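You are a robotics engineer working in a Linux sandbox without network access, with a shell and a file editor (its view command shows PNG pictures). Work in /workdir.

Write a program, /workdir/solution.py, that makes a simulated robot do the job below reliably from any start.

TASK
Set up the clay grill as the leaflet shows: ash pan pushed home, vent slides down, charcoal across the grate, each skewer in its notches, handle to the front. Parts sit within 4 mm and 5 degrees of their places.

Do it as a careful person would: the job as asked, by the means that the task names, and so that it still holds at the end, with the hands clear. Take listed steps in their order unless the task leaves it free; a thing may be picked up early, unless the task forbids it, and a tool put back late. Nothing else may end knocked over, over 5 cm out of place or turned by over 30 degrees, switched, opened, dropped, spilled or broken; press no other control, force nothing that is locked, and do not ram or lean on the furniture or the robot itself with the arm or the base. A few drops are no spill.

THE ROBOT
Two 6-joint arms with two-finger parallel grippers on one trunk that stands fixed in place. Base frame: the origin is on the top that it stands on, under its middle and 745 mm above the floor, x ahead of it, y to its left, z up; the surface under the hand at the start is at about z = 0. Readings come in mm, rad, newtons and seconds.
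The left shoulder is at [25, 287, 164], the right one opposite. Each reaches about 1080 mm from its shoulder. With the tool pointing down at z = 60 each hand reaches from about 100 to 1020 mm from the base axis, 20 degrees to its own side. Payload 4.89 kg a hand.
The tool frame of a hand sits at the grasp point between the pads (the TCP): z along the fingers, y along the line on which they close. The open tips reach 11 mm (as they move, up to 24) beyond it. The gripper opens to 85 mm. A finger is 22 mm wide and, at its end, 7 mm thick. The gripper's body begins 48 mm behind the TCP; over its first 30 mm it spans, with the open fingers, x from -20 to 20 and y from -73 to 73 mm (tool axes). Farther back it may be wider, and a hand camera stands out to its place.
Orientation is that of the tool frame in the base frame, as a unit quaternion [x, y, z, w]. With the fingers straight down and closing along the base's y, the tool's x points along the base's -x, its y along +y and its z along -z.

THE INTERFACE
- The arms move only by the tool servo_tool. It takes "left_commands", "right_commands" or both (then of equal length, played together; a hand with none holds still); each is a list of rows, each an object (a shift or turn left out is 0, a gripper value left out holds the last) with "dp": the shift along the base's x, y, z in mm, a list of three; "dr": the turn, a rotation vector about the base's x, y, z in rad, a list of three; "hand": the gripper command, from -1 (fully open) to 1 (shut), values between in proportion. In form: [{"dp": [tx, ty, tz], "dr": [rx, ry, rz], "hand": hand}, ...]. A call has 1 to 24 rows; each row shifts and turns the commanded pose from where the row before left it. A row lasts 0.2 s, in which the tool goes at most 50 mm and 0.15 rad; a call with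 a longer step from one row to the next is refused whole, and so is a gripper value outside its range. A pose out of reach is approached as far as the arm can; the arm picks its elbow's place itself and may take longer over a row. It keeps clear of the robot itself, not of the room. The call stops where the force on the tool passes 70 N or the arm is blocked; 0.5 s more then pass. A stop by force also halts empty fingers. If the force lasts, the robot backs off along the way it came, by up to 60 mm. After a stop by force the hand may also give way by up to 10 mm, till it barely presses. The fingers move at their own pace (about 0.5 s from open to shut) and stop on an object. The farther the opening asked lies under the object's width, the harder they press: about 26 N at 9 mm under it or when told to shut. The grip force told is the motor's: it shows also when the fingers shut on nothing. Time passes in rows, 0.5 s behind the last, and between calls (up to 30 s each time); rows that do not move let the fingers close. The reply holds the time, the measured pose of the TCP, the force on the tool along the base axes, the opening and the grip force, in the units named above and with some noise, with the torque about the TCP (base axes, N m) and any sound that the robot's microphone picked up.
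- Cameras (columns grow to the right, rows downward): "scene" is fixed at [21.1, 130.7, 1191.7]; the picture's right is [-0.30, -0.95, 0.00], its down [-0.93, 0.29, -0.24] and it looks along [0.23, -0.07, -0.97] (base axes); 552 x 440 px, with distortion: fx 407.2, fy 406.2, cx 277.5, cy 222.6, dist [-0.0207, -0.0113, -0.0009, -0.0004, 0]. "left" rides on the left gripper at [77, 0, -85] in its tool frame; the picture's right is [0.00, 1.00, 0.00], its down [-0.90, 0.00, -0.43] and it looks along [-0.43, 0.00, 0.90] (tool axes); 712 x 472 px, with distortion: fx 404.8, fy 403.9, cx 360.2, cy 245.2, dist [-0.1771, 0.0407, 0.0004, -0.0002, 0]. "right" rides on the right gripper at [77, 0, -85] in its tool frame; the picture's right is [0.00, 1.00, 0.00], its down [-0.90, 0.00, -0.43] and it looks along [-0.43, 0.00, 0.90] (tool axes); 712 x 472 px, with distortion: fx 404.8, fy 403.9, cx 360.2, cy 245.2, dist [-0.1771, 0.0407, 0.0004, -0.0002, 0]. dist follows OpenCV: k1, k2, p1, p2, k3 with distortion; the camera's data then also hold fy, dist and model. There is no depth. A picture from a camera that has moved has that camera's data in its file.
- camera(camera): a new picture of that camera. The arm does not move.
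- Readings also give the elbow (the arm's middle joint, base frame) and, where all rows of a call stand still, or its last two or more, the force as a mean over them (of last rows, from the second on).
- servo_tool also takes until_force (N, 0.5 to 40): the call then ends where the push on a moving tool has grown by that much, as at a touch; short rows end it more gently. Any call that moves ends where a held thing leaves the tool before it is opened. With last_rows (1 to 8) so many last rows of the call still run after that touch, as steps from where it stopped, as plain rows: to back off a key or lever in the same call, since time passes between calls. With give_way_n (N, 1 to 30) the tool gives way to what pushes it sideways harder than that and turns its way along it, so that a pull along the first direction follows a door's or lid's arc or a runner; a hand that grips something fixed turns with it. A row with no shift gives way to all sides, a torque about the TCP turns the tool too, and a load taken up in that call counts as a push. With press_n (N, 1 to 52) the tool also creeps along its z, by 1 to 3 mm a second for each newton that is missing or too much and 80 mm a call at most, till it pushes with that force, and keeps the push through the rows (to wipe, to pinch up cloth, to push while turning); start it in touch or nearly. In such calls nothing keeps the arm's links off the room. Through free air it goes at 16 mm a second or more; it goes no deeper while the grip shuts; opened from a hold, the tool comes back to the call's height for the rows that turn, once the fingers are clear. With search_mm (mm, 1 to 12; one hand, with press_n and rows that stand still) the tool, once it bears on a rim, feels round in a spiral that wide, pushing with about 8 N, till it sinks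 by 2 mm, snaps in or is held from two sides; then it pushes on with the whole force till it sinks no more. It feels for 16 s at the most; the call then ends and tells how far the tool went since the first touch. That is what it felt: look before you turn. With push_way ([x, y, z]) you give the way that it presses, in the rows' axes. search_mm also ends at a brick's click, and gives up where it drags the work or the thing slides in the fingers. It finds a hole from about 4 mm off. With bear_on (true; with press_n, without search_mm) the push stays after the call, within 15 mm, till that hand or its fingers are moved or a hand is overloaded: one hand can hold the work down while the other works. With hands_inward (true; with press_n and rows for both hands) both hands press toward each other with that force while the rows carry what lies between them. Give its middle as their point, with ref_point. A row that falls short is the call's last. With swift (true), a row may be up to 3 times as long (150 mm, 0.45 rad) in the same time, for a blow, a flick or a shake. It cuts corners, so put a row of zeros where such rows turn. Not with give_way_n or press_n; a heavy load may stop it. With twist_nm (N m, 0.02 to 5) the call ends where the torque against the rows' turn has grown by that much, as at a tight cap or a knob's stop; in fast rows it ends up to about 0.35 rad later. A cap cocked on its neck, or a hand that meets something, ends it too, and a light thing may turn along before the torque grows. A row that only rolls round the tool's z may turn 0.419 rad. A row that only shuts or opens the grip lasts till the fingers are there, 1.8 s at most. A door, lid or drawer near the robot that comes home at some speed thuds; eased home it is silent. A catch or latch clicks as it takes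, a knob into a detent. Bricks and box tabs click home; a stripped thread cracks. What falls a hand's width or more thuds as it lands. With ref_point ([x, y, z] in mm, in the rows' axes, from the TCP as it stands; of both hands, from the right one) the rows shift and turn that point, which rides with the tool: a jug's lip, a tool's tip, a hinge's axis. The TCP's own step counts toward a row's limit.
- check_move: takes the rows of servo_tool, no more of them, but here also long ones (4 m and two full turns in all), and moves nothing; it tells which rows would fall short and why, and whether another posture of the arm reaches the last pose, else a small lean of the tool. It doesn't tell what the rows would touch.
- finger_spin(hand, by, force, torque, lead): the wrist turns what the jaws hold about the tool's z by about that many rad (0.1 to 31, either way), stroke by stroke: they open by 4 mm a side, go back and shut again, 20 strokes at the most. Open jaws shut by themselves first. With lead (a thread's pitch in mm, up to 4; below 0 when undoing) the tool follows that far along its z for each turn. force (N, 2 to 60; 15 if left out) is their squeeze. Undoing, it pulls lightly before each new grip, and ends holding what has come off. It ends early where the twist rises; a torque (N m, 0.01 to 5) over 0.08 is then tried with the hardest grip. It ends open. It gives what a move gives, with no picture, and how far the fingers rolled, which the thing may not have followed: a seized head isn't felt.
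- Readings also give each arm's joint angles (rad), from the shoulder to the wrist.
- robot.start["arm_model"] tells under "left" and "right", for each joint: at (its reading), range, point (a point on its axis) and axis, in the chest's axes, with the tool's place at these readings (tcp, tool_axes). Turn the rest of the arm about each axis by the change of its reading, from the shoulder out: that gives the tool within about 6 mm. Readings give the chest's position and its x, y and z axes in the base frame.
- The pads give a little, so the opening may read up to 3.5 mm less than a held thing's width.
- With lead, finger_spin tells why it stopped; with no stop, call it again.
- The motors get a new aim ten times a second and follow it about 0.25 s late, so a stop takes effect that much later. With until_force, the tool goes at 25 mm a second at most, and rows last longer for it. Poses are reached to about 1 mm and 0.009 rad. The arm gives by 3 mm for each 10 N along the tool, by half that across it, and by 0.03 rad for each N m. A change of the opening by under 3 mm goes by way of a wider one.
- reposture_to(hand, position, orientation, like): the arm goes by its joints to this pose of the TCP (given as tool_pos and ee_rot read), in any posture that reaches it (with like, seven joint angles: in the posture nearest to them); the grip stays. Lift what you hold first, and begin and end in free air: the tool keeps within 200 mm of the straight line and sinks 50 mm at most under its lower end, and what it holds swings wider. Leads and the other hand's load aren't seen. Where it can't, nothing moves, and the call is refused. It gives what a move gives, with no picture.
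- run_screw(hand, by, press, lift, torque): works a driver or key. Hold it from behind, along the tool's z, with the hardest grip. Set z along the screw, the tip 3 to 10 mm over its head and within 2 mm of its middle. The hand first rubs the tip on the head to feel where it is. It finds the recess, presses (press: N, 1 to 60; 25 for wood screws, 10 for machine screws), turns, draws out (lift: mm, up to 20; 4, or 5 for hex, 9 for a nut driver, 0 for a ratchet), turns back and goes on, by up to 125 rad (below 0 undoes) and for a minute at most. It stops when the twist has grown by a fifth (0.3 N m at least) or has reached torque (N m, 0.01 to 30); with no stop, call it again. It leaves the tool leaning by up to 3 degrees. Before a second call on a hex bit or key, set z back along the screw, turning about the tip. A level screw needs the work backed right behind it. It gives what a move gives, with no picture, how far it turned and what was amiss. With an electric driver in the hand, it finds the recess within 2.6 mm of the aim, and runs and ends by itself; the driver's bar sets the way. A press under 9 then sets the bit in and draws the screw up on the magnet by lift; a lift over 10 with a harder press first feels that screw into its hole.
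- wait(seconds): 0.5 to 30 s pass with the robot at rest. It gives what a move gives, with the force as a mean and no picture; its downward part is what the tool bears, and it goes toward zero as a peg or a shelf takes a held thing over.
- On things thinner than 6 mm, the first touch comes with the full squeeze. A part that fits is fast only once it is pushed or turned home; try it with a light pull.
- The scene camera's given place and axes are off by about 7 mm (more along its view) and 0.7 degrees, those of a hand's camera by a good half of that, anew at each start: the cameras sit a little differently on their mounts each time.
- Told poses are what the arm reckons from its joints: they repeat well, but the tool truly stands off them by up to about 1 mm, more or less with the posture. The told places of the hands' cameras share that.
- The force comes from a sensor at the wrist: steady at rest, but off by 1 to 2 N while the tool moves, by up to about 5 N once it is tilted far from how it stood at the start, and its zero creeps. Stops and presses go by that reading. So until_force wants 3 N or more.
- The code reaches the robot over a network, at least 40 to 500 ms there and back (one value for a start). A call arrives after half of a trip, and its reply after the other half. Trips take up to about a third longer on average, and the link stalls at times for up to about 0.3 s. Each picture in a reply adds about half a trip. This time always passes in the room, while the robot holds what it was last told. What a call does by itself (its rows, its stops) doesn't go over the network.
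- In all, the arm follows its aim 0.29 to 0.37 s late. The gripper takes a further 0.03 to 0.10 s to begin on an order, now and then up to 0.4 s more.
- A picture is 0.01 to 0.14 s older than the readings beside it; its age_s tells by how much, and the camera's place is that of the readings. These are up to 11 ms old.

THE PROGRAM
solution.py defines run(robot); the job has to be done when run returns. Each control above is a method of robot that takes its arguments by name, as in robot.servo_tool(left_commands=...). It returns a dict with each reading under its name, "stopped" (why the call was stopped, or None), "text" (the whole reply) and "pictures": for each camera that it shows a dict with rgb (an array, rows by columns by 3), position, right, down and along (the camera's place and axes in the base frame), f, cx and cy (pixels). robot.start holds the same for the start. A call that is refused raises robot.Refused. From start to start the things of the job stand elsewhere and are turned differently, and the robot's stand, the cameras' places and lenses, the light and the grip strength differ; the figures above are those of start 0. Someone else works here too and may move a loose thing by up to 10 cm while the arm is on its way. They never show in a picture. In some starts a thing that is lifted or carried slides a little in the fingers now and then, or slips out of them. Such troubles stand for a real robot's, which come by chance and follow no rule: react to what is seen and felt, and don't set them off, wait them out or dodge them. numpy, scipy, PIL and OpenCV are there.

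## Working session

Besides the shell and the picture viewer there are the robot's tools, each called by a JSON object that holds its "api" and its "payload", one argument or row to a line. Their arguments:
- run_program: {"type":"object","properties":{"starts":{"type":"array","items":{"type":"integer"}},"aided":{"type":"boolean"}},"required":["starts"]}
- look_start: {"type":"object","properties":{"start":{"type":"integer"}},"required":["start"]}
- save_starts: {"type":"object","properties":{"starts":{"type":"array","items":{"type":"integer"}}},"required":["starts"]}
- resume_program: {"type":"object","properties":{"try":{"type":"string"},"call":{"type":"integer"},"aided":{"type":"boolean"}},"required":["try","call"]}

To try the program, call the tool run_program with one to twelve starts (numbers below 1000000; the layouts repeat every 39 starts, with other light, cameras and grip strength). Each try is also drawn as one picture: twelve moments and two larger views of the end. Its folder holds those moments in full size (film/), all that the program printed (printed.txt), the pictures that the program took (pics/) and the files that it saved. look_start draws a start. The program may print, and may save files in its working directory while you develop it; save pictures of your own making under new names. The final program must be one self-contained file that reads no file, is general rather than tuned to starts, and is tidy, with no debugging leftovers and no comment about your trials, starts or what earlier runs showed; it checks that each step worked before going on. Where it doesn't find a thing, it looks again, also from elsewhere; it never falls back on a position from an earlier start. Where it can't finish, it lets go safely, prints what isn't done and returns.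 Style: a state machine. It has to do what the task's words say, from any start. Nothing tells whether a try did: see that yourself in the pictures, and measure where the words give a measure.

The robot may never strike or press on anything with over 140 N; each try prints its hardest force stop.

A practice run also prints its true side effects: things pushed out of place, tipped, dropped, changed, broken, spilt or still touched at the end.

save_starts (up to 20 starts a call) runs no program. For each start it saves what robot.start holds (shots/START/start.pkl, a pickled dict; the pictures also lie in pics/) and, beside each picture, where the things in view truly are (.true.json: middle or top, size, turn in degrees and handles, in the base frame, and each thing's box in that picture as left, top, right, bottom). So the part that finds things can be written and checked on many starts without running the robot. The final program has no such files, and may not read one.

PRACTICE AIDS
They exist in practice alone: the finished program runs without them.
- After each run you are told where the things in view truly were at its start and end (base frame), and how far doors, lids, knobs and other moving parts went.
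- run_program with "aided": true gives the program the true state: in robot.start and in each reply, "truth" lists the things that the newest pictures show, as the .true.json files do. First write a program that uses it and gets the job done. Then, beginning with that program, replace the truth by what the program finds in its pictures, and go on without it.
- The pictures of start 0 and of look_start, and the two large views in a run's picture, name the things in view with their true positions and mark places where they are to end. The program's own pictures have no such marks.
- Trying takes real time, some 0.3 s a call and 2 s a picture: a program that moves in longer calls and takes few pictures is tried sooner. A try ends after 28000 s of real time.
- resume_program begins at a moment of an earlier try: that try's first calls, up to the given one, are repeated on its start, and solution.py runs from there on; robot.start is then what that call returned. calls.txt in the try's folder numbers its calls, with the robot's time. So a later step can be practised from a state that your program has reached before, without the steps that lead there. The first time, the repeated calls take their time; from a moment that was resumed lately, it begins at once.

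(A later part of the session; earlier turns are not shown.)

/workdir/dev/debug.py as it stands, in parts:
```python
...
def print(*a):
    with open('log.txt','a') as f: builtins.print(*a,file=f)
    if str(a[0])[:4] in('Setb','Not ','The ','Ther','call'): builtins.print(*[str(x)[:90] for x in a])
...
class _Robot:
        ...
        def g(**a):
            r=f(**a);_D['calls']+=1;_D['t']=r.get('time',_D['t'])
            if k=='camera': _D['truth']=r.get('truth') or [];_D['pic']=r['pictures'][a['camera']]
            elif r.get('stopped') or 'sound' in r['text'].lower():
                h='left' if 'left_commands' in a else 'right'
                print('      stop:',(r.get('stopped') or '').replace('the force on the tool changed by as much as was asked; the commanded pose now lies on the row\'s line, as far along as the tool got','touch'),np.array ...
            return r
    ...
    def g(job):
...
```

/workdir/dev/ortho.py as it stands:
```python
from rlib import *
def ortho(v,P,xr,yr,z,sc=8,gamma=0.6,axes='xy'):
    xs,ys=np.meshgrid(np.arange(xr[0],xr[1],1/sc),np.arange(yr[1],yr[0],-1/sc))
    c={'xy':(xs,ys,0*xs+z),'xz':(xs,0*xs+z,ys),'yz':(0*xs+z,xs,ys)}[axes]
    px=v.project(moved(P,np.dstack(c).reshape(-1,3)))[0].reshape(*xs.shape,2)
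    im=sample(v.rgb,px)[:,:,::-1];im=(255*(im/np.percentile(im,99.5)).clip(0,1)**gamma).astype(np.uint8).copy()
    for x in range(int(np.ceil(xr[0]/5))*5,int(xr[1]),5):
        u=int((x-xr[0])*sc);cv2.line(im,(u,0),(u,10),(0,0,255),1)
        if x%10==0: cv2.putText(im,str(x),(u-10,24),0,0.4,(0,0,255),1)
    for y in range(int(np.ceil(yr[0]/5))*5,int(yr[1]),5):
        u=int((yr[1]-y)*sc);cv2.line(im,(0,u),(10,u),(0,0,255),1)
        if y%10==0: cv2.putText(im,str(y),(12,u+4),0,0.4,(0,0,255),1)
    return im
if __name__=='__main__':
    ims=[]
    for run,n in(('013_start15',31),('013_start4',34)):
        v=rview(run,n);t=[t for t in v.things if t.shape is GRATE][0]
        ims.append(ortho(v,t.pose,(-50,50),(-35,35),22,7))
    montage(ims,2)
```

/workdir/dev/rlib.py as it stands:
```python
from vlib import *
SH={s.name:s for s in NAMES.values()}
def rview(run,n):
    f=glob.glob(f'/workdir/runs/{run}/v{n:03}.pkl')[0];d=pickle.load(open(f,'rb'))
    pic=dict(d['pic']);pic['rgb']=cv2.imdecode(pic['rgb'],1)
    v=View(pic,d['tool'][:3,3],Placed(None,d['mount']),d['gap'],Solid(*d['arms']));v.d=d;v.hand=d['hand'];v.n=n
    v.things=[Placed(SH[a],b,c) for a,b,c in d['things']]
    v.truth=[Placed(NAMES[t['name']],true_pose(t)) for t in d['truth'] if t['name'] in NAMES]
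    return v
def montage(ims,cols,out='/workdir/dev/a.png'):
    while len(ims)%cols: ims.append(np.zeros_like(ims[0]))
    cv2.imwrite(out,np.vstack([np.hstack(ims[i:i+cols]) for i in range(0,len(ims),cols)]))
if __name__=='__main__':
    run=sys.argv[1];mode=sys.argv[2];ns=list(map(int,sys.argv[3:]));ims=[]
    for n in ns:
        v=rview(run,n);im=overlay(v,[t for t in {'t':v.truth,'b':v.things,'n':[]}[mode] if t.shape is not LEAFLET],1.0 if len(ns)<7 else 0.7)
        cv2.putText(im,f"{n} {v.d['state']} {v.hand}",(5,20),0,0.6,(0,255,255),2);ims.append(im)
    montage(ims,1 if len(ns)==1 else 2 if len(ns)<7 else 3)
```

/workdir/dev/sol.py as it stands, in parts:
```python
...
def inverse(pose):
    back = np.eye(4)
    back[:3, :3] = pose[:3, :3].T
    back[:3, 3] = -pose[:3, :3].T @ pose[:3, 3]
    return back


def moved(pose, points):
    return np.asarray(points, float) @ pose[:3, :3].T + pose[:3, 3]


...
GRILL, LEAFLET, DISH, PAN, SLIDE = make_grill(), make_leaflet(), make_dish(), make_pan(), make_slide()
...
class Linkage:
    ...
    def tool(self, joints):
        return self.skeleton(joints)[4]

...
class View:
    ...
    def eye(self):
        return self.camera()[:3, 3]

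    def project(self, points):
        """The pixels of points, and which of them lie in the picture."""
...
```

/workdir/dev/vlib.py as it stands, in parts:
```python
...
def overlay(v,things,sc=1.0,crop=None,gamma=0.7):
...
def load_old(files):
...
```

{"api": "run_program", "payload": {
  "starts": [15,18,0,5],
  "aided": true
}}

```text
start 15: the program ran to its end; ended at 824 s after 475 calls; force stops 0; side effects: kg slide0 is still touched; picture: runs/015_start15/film.png
truly, at the start (base frame, mm): clay grill middle [419.0, 96.0, 58.0], turned -90.0 degrees; ash pan middle [243.0, 118.0, 15.0], turned -84.0 degrees; fire grate middle [245.0, 368.0, 11.0], turned -94.0 degrees; charcoal log middle [256.0, -13.0, 18.0], turned -91.0 degrees; charcoal log middle [150.0, -62.0, 18.0], turned 167.0 degrees; charcoal log middle [197.0, -166.0, 18.0], turned 129.0 degrees; vent slide middle [325.0, -142.0, 22.0], turned -94.0 degrees; vent slide middle [487.0, -116.0, 22.0], turned 100.0 degrees; rim frame middle [402.0, 423.0, 13.0], turned -87.0 degrees; notched bar middle [507.0, 380.0, 8.0], turned -90.0 degrees; notched bar middle [610.0, -102.0, 8.0], turned 69.0 degrees; dumpling skewer middle [395.0, -308.0, 18.0], turned -86.0 degrees; leek skewer middle [399.0, -360.0, 16.0], turned -86.0 degrees; meatball skewer middle [392.0, -256.0, 18.0], turned -86.0 degrees; leaflet middle [642.0, 327.0, 133.0], turned -90.0 degrees; square dish middle [397.0, -308.0, 6.0], turned -86.0 degrees
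truly, at the end (base frame, mm): clay grill middle [429.0, 96.0, 58.0], turned -89.0 degrees; ash pan middle [395.0, 95.0, 41.0], turned -90.0 degrees; fire grate middle [245.0, 368.0, 11.0], turned -94.0 degrees; charcoal log middle [256.0, -13.0, 18.0], turned -91.0 degrees; charcoal log middle [150.0, -62.0, 18.0], turned 167.0 degrees; charcoal log middle [197.0, -166.0, 18.0], turned 129.0 degrees; vent slide middle [378.0, 475.0, 438.0], turned 35.0 degrees; vent slide middle [487.0, -116.0, 22.0], turned 100.0 degrees; rim frame middle [402.0, 423.0, 13.0], turned -87.0 degrees; notched bar middle [507.0, 380.0, 8.0], turned -90.0 degrees; notched bar middle [610.0, -102.0, 8.0], turned 69.0 degrees; dumpling skewer middle [395.0, -308.0, 18.0], turned -86.0 degrees; leek skewer middle [399.0, -360.0, 16.0], turned -86.0 degrees; meatball skewer middle [392.0, -256.0, 18.0], turned -86.0 degrees
Setback: the ash pan stays 109 mm short of its place
Setback: the vent slide stays 45 mm short of its place
Setback: the vent slide stays 38 mm short of its place
Setback: the vent slide stays 39 mm short of its place
Setback: the vent slide stays 38 mm short of its place
Setback: the vent slide stays 39 mm short of its place
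Setback: the vent slide stays 38 mm short of its place
Setback: the vent slide stays 37 mm short of its place
Not done: right vent slide, left vent slide, grate, left log, right log, middle log, rim f
calls 475 pics 93 time 823.8 cpu 44.93418374

start 18: the program ran to its end; ended at 736 s after 440 calls; force stops 0; side effects: none; picture: runs/015_start18/film.png
truly, at the start (base frame, mm): clay grill middle [503.0, 34.0, 58.0], turned -96.0 degrees; ash pan middle [268.0, 47.0, 15.0], turned -107.0 degrees; fire grate middle [215.0, 311.0, 11.0], turned -85.0 degrees; charcoal log middle [349.0, -111.0, 18.0], turned -56.0 degrees; charcoal log middle [90.0, -59.0, 18.0], turned 17.0 degrees; charcoal log middle [245.0, -339.0, 18.0], turned 171.0 degrees; vent slide middle [252.0, -93.0, 22.0], turned -99.0 degrees; vent slide middle [442.0, -172.0, 22.0], turned 103.0 degrees; rim frame middle [399.0, 327.0, 13.0], turned -84.0 degrees; notched bar middle [564.0, 356.0, 8.0], turned -84.0 degrees; notched bar middle [720.0, -314.0, 8.0], turned 101.0 degrees; dumpling skewer middle [468.0, -354.0, 18.0], turned 76.0 degrees; leek skewer middle [437.0, -399.0, 16.0], turned -104.0 degrees; meatball skewer middle [462.0, -298.0, 18.0], turned -104.0 degrees; leaflet middle [699.0, 280.0, 133.0], turned -90.0 degrees; square dish middle [451.0, -349.0, 6.0], turned -104.0 degrees
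truly, at the end (base frame, mm): clay grill middle [512.0, 42.0, 58.0], turned -93.0 degrees; ash pan middle [485.0, 43.0, 41.0], turned -94.0 degrees; charcoal log middle [513.0, 107.0, 82.0], turned -93.0 degrees; vent slide middle [503.0, -98.0, 52.0], turned -93.0 degrees; rim frame middle [499.0, 42.0, 121.0], turned -93.0 degrees; notched bar middle [564.0, 356.0, 8.0], turned -84.0 degrees; notched bar middle [720.0, -314.0, 8.0], turned 101.0 degrees; dumpling skewer middle [468.0, -354.0, 18.0], turned 76.0 degrees; leek skewer middle [437.0, -399.0, 16.0], turned -104.0 degrees; meatball skewer middle [462.0, -298.0, 18.0], turned -104.0 degrees
Setback: the vent slide stays 39 mm short of its place
Setback: the right hand stopped on its way: stopped in row 2 (right hand): the held thing left the 
Not to be seen: rim frame
Not done: rim frame, back bar, front bar, dumpling skewer, leek skewer, meatball skewer
calls 440 pics 122 time 736.2 cpu 45.5243765

start 0: the program ran to its end; ended at 771 s after 374 calls; force stops 0; side effects: kg slide1 is still touched; picture: runs/015_start0/film.png
truly, at the start (base frame, mm): clay grill middle [445.0, -33.0, 58.0], turned 81.0 degrees; ash pan middle [262.0, -55.0, 15.0], turned -90.0 degrees; fire grate middle [204.0, 316.0, 11.0], turned -94.0 degrees; charcoal log middle [112.0, 114.0, 18.0], turned -3.0 degrees; charcoal log middle [104.0, -136.0, 18.0], turned -131.0 degrees; charcoal log middle [195.0, -212.0, 18.0], turned -174.0 degrees; vent slide middle [335.0, -239.0, 22.0], turned -97.0 degrees; vent slide middle [434.0, -221.0, 22.0], turned 110.0 degrees; rim frame middle [372.0, 269.0, 13.0], turned 92.0 degrees; notched bar middle [518.0, 331.0, 8.0], turned -91.0 degrees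; notched bar middle [615.0, -309.0, 8.0], turned -108.0 degrees; dumpling skewer middle [318.0, -376.0, 18.0], turned -86.0 degrees; leek skewer middle [341.0, -484.0, 12.0], turned -119.0 degrees; meatball skewer middle [315.0, -324.0, 18.0], turned -86.0 degrees; leaflet middle [649.0, 230.0, 133.0], turned -90.0 degrees; square dish middle [319.0, -376.0, 6.0], turned -86.0 degrees
truly, at the end (base frame, mm): clay grill middle [412.0, -32.0, 58.0], turned 83.0 degrees; ash pan middle [468.0, -39.0, 41.0], turned 82.0 degrees; fire grate middle [204.0, 316.0, 11.0], turned -94.0 degrees; charcoal log middle [112.0, 114.0, 18.0], turned -3.0 degrees; charcoal log middle [104.0, -136.0, 18.0], turned -131.0 degrees; charcoal log middle [195.0, -212.0, 18.0], turned -174.0 degrees; vent slide middle [335.0, -239.0, 22.0], turned -97.0 degrees; vent slide middle [376.0, 475.0, 446.0], turned 34.0 degrees; rim frame middle [372.0, 269.0, 13.0], turned 92.0 degrees; notched bar middle [506.0, 332.0, 8.0], turned -96.0 degrees; notched bar middle [615.0, -309.0, 8.0], turned -108.0 degrees; dumpling skewer middle [318.0, -376.0, 18.0], turned -86.0 degrees; leek skewer middle [341.0, -484.0, 12.0], turned -119.0 degrees; meatball skewer middle [315.0, -324.0, 18.0], turned -86.0 degrees; pine panel middle [401.0, 700.0, 78.0], turned -90.0 degrees; pine panel middle [357.0, 700.0, 78.0], turned -90.0 degrees
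Setback: the ash pan stays 7 mm short of its place
Setback: the left hand stopped on its way: the arm fell short
Setback: the ash pan stays 87 mm short of its place
Setback: the vent slide stays 44 mm short of its place
Setback: the vent slide stays 5 mm short of its place
Setback: the vent slide stays 5 mm short of its place
Setback: the vent slide stays 5 mm short of its place
Setback: the vent slide stays 5 mm short of its place
Not done: right vent slide, left vent slide, grate, left log, right log, middle log, rim f
calls 374 pics 57 time 770.5 cpu 38.336643614

start 5: the program ran to its end; ended at 842 s after 504 calls; force stops 0; side effects: kg slide1 is still touched; picture: runs/015_start5/film.png
truly, at the start (base frame, mm): clay grill middle [477.0, 42.0, 58.0], turned -90.0 degrees; ash pan middle [303.0, 18.0, 15.0], turned -176.0 degrees; fire grate middle [283.0, 392.0, 11.0], turned 102.0 degrees; charcoal log middle [283.0, -177.0, 18.0], turned 39.0 degrees; charcoal log middle [195.0, -290.0, 18.0], turned 112.0 degrees; charcoal log middle [277.0, -405.0, 18.0], turned 79.0 degrees; vent slide middle [387.0, -151.0, 22.0], turned -122.0 degrees; vent slide middle [550.0, -133.0, 22.0], turned 179.0 degrees; rim frame middle [444.0, 331.0, 13.0], turned -91.0 degrees; notched bar middle [557.0, 330.0, 8.0], turned -90.0 degrees; notched bar middle [610.0, -131.0, 8.0], turned -91.0 degrees; dumpling skewer middle [443.0, -330.0, 18.0], turned -85.0 degrees; leek skewer middle [447.0, -381.0, 16.0], turned -85.0 degrees; meatball skewer middle [439.0, -278.0, 18.0], turned -85.0 degrees; leaflet middle [683.0, 258.0, 133.0], turned -92.0 degrees; square dish middle [444.0, -330.0, 6.0], turned -85.0 degrees
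truly, at the end (base frame, mm): clay grill middle [480.0, 41.0, 58.0], turned -90.0 degrees; ash pan middle [450.0, 42.0, 41.0], turned -90.0 degrees; fire grate middle [283.0, 392.0, 11.0], turned 102.0 degrees; charcoal log middle [283.0, -177.0, 18.0], turned 39.0 degrees; charcoal log middle [195.0, -290.0, 18.0], turned 112.0 degrees; charcoal log middle [277.0, -405.0, 18.0], turned 79.0 degrees; vent slide middle [479.0, -100.0, 52.0], turned -90.0 degrees; vent slide middle [376.0, -474.0, 444.0], turned -35.0 degrees; rim frame middle [444.0, 331.0, 13.0], turned -91.0 degrees; notched bar middle [557.0, 330.0, 8.0], turned -90.0 degrees; notched bar middle [610.0, -131.0, 8.0], turned -91.0 degrees; dumpling skewer middle [443.0, -330.0, 18.0], turned -85.0 degrees; leek skewer middle [447.0, -381.0, 16.0], turned -85.0 degrees; meatball skewer middle [439.0, -278.0, 18.0], turned -85.0 degrees
Setback: the ash pan stays 110 mm short of its place
Setback: the vent slide stays 38 mm short of its place
Setback: the vent slide stays 40 mm short of its place
Setback: the vent slide stays 40 mm short of its place
Setback: the vent slide stays 44 mm short of its place
Setback: the vent slide stays 41 mm short of its place
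Setback: the vent slide stays 39 mm short of its place
Setback: the vent slide stays 38 mm short of its place
Not done: left vent slide, grate, left log, right log, middle log, rim frame, back bar, fr
calls 504 pics 100 time 842.0 cpu 40.487914994
```

```bash
cd /workdir/runs && for s in 15 5; do grep -v "found" 015_start$s/log.txt | cut -c1-170 | sed -n 1,22p; echo; done; grep -A12 "PLAN rim" 015_start18/log.txt | cut -c1-250
```

```text
[32 t=68] PLAN ash pan at [242.6 118.2   0. ] -> ash pan left lean 30 x [-0.   0.9  0.5] open 29.6 cost 4.5 cpu 1.2
    fit v[15] ash pan s=0.97 last=[0.97, 424.82] d=[-0.3 -0.3  0.2] r=[0. 0. 0.] vs truth [-0.5 -0.1  0.2] yaw 0.1 tilt 0.0/0
    fit v[15, 16] ash pan s=0.94 last=[0.96, 305.91] d=[ 0.3 -0.1  0.6] r=[0. 0. 0.] vs truth [-0.3 -0.2  0.8] yaw 0.1 tilt 0.0/0
    gap 7.9 force [ 0.8 -2.  -1.3]
    fit v[17] ash pan held s=0.98 last=[0.98, 316.0] d=[0.1 0.6 0.2] r=[0.1 0.  0.4] vs truth [ 0.6 -1.4  0.9] yaw 0.3 tilt 0.2/0
      stop: stopped in row 7 (left hand): touch [ 1.3 -1.6  0.9] []
    not seated, try 1
    fit v[18] ash pan held s=0.97 last=[0.97, 316.0] d=[-0.1  0.1  0.1] r=[-0.2 -0.1  0.1] vs truth [ 0.1 -1.1  1.2] yaw -0.2 tilt 0.5/1
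      stop: stopped in row 8 (left hand): touch [ 1.  -1.4 -1.6] []
    not seated, try 2
    fit v[19] ash pan held s=0.98 last=[0.98, 316.6] d=[-0.1 -0.6  0.1] r=[ 0.3 -0.1 -0.4] vs truth [ 0.1 -1.4  1.3] yaw -0.1 tilt 0.4/1
      stop: stopped in row 8 (left hand): touch [ 0.9 -1.2 -1.1] []
    not seated, try 3
    fit v[20] ash pan held s=0.98 last=[0.98, 317.6] d=[-0.1  0.3  0. ] r=[-0.9 -0.1  0.1] vs truth [ 1.3 -0.4  1.6] yaw -0.1 tilt 0.5/0
      stop: stopped in row 8 (left hand): touch [ 0.7 -1.6 -1. ] []
    not seated, try 4
    fit v[21] ash pan held s=0.99 last=[0.99, 317.2] d=[-0.  -0.6  0.1] r=[ 0.4 -0.1 -0.4] vs truth [ 0.4 -0.3  1.2] yaw 0.4 tilt 0.3/1
      stop: stopped in row 8 (left hand): touch [ 0.8 -1.4 -1.6] []
    not seated, try 5
    fit v[22] ash pan held s=0.98 last=[0.98, 317.22] d=[-0.1 -0.1  0.1] r=[-0.2 -0.1 -0.1] vs truth [0.8 0.2 1. ] yaw 0.4 tilt 0.1/1
      stop: stopped in row 9 (left hand): touch [ 0.3 -1.6 -1.1] []
Setback: the ash pan stays 109 mm short of its place

[33 t=66] PLAN ash pan at [303.7  17.4   0. ] -> ash pan right lean 30 x [-0.   0.9  0.5] open 29.6 cost 4.8 cpu 1.4
    fit v[15] ash pan s=0.98 last=[0.98, 301.18] d=[-0.5 -0.1  0.4] r=[0.  0.  0.1] vs truth [ 0.2 -0.8  0.4] yaw -0.1 tilt 0.0/0
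    fit v[15, 16] ash pan s=0.98 last=[0.97, 288.1] d=[ 0.2 -0.2 -0. ] r=[ 0.  0. -0.] vs truth [ 0.5 -1.   0.3] yaw -0.1 tilt 0.0/0
    gap 8.0 force [-0.3 -0.5 -3.3]
    fit v[17] ash pan held s=0.98 last=[0.98, 281.2] d=[-0.1 -0.2  0.3] r=[-0.3  0.2 -0.4] vs truth [ 0.4 -0.2  0.5] yaw -0.2 tilt 0.6/0
      stop: stopped in row 8 (right hand): touch [ 0.3 -0.3  0.3] []
    not seated, try 1
    fit v[18] ash pan held s=0.99 last=[0.99, 281.2] d=[ 0.   0.1 -0.1] r=[-0.1  0.  -0. ] vs truth [0.8 0.2 0.7] yaw -0.3 tilt 0.2/0
      stop: stopped in row 8 (right hand): touch [ 0.5 -0.8  0.5] []
    not seated, try 2
    fit v[19] ash pan held s=0.98 last=[0.98, 281.2] d=[-0.   0.1  0. ] r=[-0.  -0.1  0.1] vs truth [ 0.1 -0.3  0.2] yaw -0.3 tilt 0.1/1
      stop: stopped in row 7 (right hand): touch [-0.1 -0.4 -1.7] []
    not seated, try 3
    fit v[20] ash pan held s=0.97 last=[0.97, 281.2] d=[0.1 0.2 0. ] r=[-0.1 -0.   0.2] vs truth [ 0.8  0.1 -0. ] yaw -0.0 tilt 0.3/0
      stop: stopped in row 8 (right hand): touch [-0.8 -0.4 -1.9] []
    not seated, try 4
    fit v[21] ash pan held s=0.97 last=[0.97, 282.0] d=[-0.1 -0.5  0. ] r=[ 0.2 -0.  -0.4] vs truth [0.2 0.1 0.4] yaw 0.6 tilt 0.2/1
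      stop: stopped in row 7 (right hand): touch [ 0.1 -0.8  0.2] []
    not seated, try 5
    fit v[22] ash pan held s=0.96 last=[0.96, 282.0] d=[-0.   0.1  0. ] r=[ 0.  -0.1  0. ] vs truth [ 1.  -0.4  0.2] yaw -0.4 tilt 0.5/1
      stop: stopped in row 8 (right hand): touch [-0.3 -0.2 -1.2] []
Setback: the ash pan stays 110 mm short of its place

[321 t=538] PLAN rim frame at [397.8 328.    0. ] -> rim frame right lean 28 x [ 0.9 -0.   0.5] open 44 cost 7.6 cpu 0.6
    fit v[76] rim frame s=0.98 last=[0.98, 499.46] d=[ 0.5 -0.7  0.8] r=[ 0.   0.  -0.1] vs truth [-0.8  0.3  0.3] yaw -0.2 tilt 0.0/0
    fit v[76, 77] rim frame s=0.98 last=[0.99, 350.0] d=[ 0.1 -0.2  0.2] r=[ 0.  0. -0.] vs truth [-0.6  0.1  0.5] yaw -0.3 tilt 0.0/0
    gap 21.8 force [-0.2  0.4 -4.6]
    fit v[78] rim frame held s=0.82 last=[0.82, 148.0] d=[-3.2 -0.2 -3.3] r=[1.4 0.4 1.4] vs truth [-1.3 -4.9 17.3] yaw -0.2 tilt 2.4/8
    fit v[79] rim frame held s=0.76 last=[0.76, 167.62] d=[-8.1 -0.2 -3.6] r=[0.5 0.2 0.1] vs truth [ -2.9 -13.   16.1] yaw -0.6 tilt 1.0/10
    fit v[80] rim frame held s=0.80 last=[0.8, 162.57] d=[-5.4  0.1  0.9] r=[ 2.9 -0.5 -1.6] vs truth [ -2.5 -14.3  13.7] yaw -0.0 tilt 2.8/10
      stop: stopped in row 6 (right hand): touch [-1.9 -2.1 -2. ] []
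    not seated, try 1
    fit v[81] rim frame held s=0.76 last=[0.76, 170.55] d=[-4.4  1.2  1. ] r=[ 3.  -0.4 -3.1] vs truth [ -2.6 -12.3  13.6] yaw -0.1 tilt 1.5/12
      stop: stopped in row 2 (right hand): the held thing left the tool; the commanded pose is now the measured one [-0.2  1.6  0.8] []
Setback: the right hand stopped on its way: stopped in row 2 (right hand): the held thing left the tool; the commanded pose is now the measured one
Not to be seen: rim frame
```

```bash
cd /workdir/runs && for f in 014_start18/log.txt 014_start1/log.txt 013_start4/printed.txt 013_start15/printed.txt 015_start18/log.txt 015_start0/log.txt; do grep -E "pan held|seated" $f | head -4| cut -c1-170; echo; done; cd ../dev; python3 - <<'E'
from ortho import *
ims=[]
for run,n in (('015_start15',17),('015_start15',20),('015_start5',17),('014_start15',18)):
    v=rview(run,n);g=[t for t in v.things if t.shape is GRILL][0];p=[t for t in v.things if t.held][0]
    print(run,n,(inverse(g.pose)@v.tool@p.pose)[:3,3],moved(inverse(g.pose),v.eye()))
v=rview('015_start5',17);g=[t for t in v.things if t.shape is GRILL][0]
montage([overlay(v,[g]+[t for t in v.things if t.held],1.2)],1)
E
```

```text
    fit v[17] ash pan held s=0.97 last=[0.97, 209.2] d=[-0.1  0.2  0.7] r=[0.1 0.1 0.2] vs truth [1.1 0.3 1.1] yaw 0.3 tilt 0.1/0
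    seated off [ 0.6 -0.   0.4] [ 0.1  0.1 -0.2] force [-0.7 -0.3 -0.3] tries 0
    seated off [-0.  -0.6  0.3] [-0.1  0.1  0.1] force [0.5 1.  2. ] tries 0
    seated off [-0.4  0.4  0.9] [-0.   0.   0.2] force [ 0.1 -1.4  1.7] tries 0

    fit v[17] ash pan held s=0.96 last=[0.96, 223.2] d=[-1.   0.1  4.4] r=[-0.   0.1 -0.1] vs truth [-0.1  0.  -4.5] yaw 0.3 tilt 0.3/0
    fit v[18] ash pan held s=0.97 last=[0.97, 223.2] d=[ 0.  -0.1  0. ] r=[-0.1  0.  -0.1] vs truth [-0.1 -0.2 -5. ] yaw 0.4 tilt 0.3/0
    seated off [-0.4 -0.8 -0.5] [ 0.1 -0.2  0. ] force [-1.9 -0.9 -0.8] tries 0
    seated off [ 0.2  0.2 -1. ] [-0.2  0.2  0.1] force [0.1 0.3 2.1] tries 0

    fit v[17] ash pan held s=0.97 last=[0.97, 215.2] d=[-2.4 -0.1  4.1] r=[-0.1  0.1 -0.1] vs truth [ 0.1  0.1 -4.6] yaw -0.0 tilt 0.1/0
    fit v[18] ash pan held s=0.97 last=[0.97, 215.2] d=[ 0.  -0.1  0. ] r=[-0.1 -0.  -0.1] vs truth [ 0.4 -0.2 -4.3] yaw -0.0 tilt 0.2/0
    seated off [ 0.4 -0.7 -1. ] [ 0.  -0.3  0.1] force [-1.4  0.4 -1. ] tries 0
    not seated, try 1

    fit v[17] ash pan held s=0.97 last=[0.97, 216.0] d=[0.4 0.2 0.4] r=[-0.5  0.2 -0. ] vs truth [ 0.6 -0.9  1.9] yaw 0.4 tilt 0.3/0
    seated off [1.2 0.1 0.2] [-0.1  0.2 -0.1] force [-4.1  0.5  0.6] tries 0
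    seated off [ 0.6 -0.3 -1.9] [-0.4 -0.   0.2] force [-2.8  0.2  4. ] tries 0
    seated off [-0.5 -0.2  0.8] [ 0.1  0.4 -0.1] force [0.2 0.  2. ] tries 0

    fit v[17] ash pan held s=0.96 last=[0.96, 288.8] d=[ 1.  -0.2 -0.2] r=[-0.1  0.3 -0.2] vs truth [ 1.  -0.1  0.3] yaw -0.3 tilt 0.3/0
    not seated, try 1
    fit v[18] ash pan held s=0.98 last=[0.98, 288.4] d=[-0.1  0.5  0. ] r=[-0.1 -0.   0.4] vs truth [ 0.7  0.6 -0. ] yaw -0.2 tilt 0.5/1
    not seated, try 2

    fit v[17] ash pan held s=0.92 last=[0.92, 263.4] d=[ 0.7 -0.2  0.2] r=[-0.2  0.1 -0.2] vs truth [-0.5  0.3  0.1] yaw -0.3 tilt 0.4/0
    not seated, try 1
    fit v[18] ash pan held s=0.93 last=[0.93, 263.4] d=[-0.1 -0.2  0.1] r=[ 0.3 -0.1 -0.1] vs truth [-0.4  0.3 -0.5] yaw -0.1 tilt 0.4/1
    not seated, try 2

015_start15 17 [  -0.   -151.62   30.76] [   1.07 -196.47  173.03]
015_start15 20 [   1.47 -151.69   31.39] [   2.37 -197.06  173.99]
015_start5 17 [  -0.09 -152.2    32.39] [  -0.13 -197.01  163.19]
014_start15 18 [  -0.3  -152.66   30.72] [   1.72 -179.45  174.41]
```

View /workdir/dev/a.png

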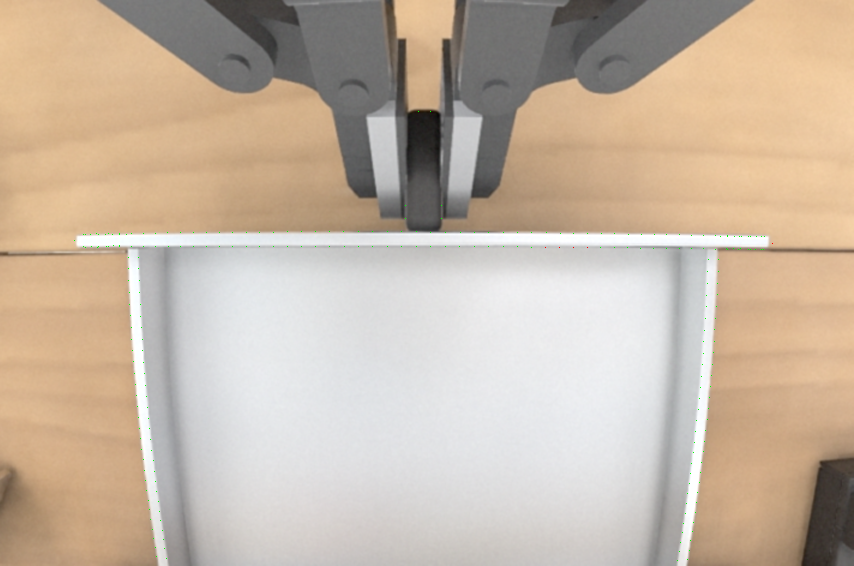

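```bash
cd /workdir/dev && ls ../runs/005_start1/*.pkl ../runs/006_start1/*.pkl ../runs/007_start1/*.pkl 2>/dev/null | xargs -n1 basename | tr '\n' ' '; python3 - <<'E'
from ortho import *
V,M,T=load_old([(f,'left') for f in sorted(glob.glob('../runs/005_start1/*.pkl'))]+[(f,'right') for f in sorted(glob.glob('../runs/005_start1/*.pkl'))])
g=[t for t in T if t.shape is GRILL][0]
for v in V:
    e=moved(inverse(g.pose),v.eye())
    if e[1]<-100 and v.project(moved(g.pose,[(0,-67,40)]))[1][0]: print(v.tag,v.hand,e)
E
```

```text
bar_25.pkl bar_26.pkl grate_06.pkl grate_07.pkl grate_08.pkl grill_12.pkl grill_13.pkl grill_14.pkl grill_15.pkl log_27.pkl log_28.pkl pan_09.pkl pan_10.pkl pan_11.pkl rim_00.pkl rim_01.pkl rim_02.pkl rim_03.pkl rimc_04.pkl rimc_05.pkl skew_22.pkl skew_23.pkl skew_24.pkl slide_19.pkl slide_20.pkl slide_21.pkl vent_16.pkl vent_17.pkl vent_18.pkl gap_18.pkl gap_19.pkl gap_20.pkl gap_21.pkl gap_22.pkl gap_23.pkl gap_24.pkl gap_25.pkl hand_90.pkl hand_91.pkl hand_92.pkl hand_93.pkl in_07.pkl in_08.pkl in_09.pkl leaf_15.pkl leaf_16.pkl leaf_17.pkl pock_10.pkl pock_11.pkl pock_12.pkl pock_13.pkl pock_14.pkl rail_00.pkl rail_01.pkl rail_02.pkl rail_03.pkl slot_04.pkl slot_05.pkl slot_06.pkl ash_0.pkl ash_1.pkl char_0.pkl char_1.pkl clay_0.pkl clay_1.pkl fire-b_0.pkl fire-b_1.pkl fire_0.pkl fire_1.pkl meat_0.pkl meat_1.pkl notch_0.pkl notch_1.pkl rim_0.pkl rim_1.pkl vent_0.pkl vent_1.pkl x.pkl y.pkl bar_25 left [-325.78 -119.09  408.14]
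grate_07 left [-302.28 -330.    231.75]
grate_08 left [-324.55 -317.26  270.53]
grill_13 left [   0.39 -149.41  327.33]
grill_15 left [  -0.08 -279.82  208.43]
log_27 left [-349.79 -131.96  408.17]
pan_09 left [  -7.37 -179.39  255.16]
pan_10 left [   5.06 -319.28  183.43]
pan_11 left [-128.52 -211.52  194.89]
skew_22 left [-349.87 -131.73  408.11]
slide_19 left [-349.78 -132.01  408.02]
```

```bash
cd /workdir; ls; ls dev dev/src runs; wc -l dev/src/*
```

```text
__pycache__
dev
pics
runs
shots
solution.py
start0
dev:
a.png
b.png
base.py
build.sh
c1.py
c2.py
c3.py
d1.py
d2.py
d3.py
debug.py
dims.py
e1.py
e2.py
e3.py
e4.py
e5.py
e6.py
e7.py
ed.py
fitlib.py
g1.py
grid.py
lay.py
leafs.py
m1.png
mont.py
ortho.py
p1.py
p2.py
p2.txt
p3.py
p4.py
p4a.txt
p4b.txt
par5.pkl
r2.py
r3.py
rect.py
rlib.py
s1.py
s2.py
s3.py
s4.py
sim.py
sim0.txt
sim1.txt
sol.py
src
t_self.py
top.py
v1.py
v2.py
v3.py
v4.py
v5.py
v6.py
v7.py
v8.py
v9.py
vlib.py

dev/src:
10_geometry.py
20_shapes.py
30_arm.py
40_hand.py
50_vision.py
60_workshop.py
62_plan.py
70_job.py

runs:
002_start1
004_start1
005_start1
006_start1
007_start1
008_start1
009_start30
010_start34
011_start0
011_start12
011_start19
011_start22
011_start29
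011_start34
011_start37
011_start6
012_start1
012_start4
013_start1
013_start15
013_start18
013_start4
014_start1
014_start15
014_start18
015_start0
015_start15
015_start18
015_start5
  191 dev/src/10_geometry.py
  178 dev/src/20_shapes.py
  145 dev/src/30_arm.py
  212 dev/src/40_hand.py
  361 dev/src/50_vision.py
  133 dev/src/60_workshop.py
  289 dev/src/62_plan.py
  296 dev/src/70_job.py
 1805 total
```

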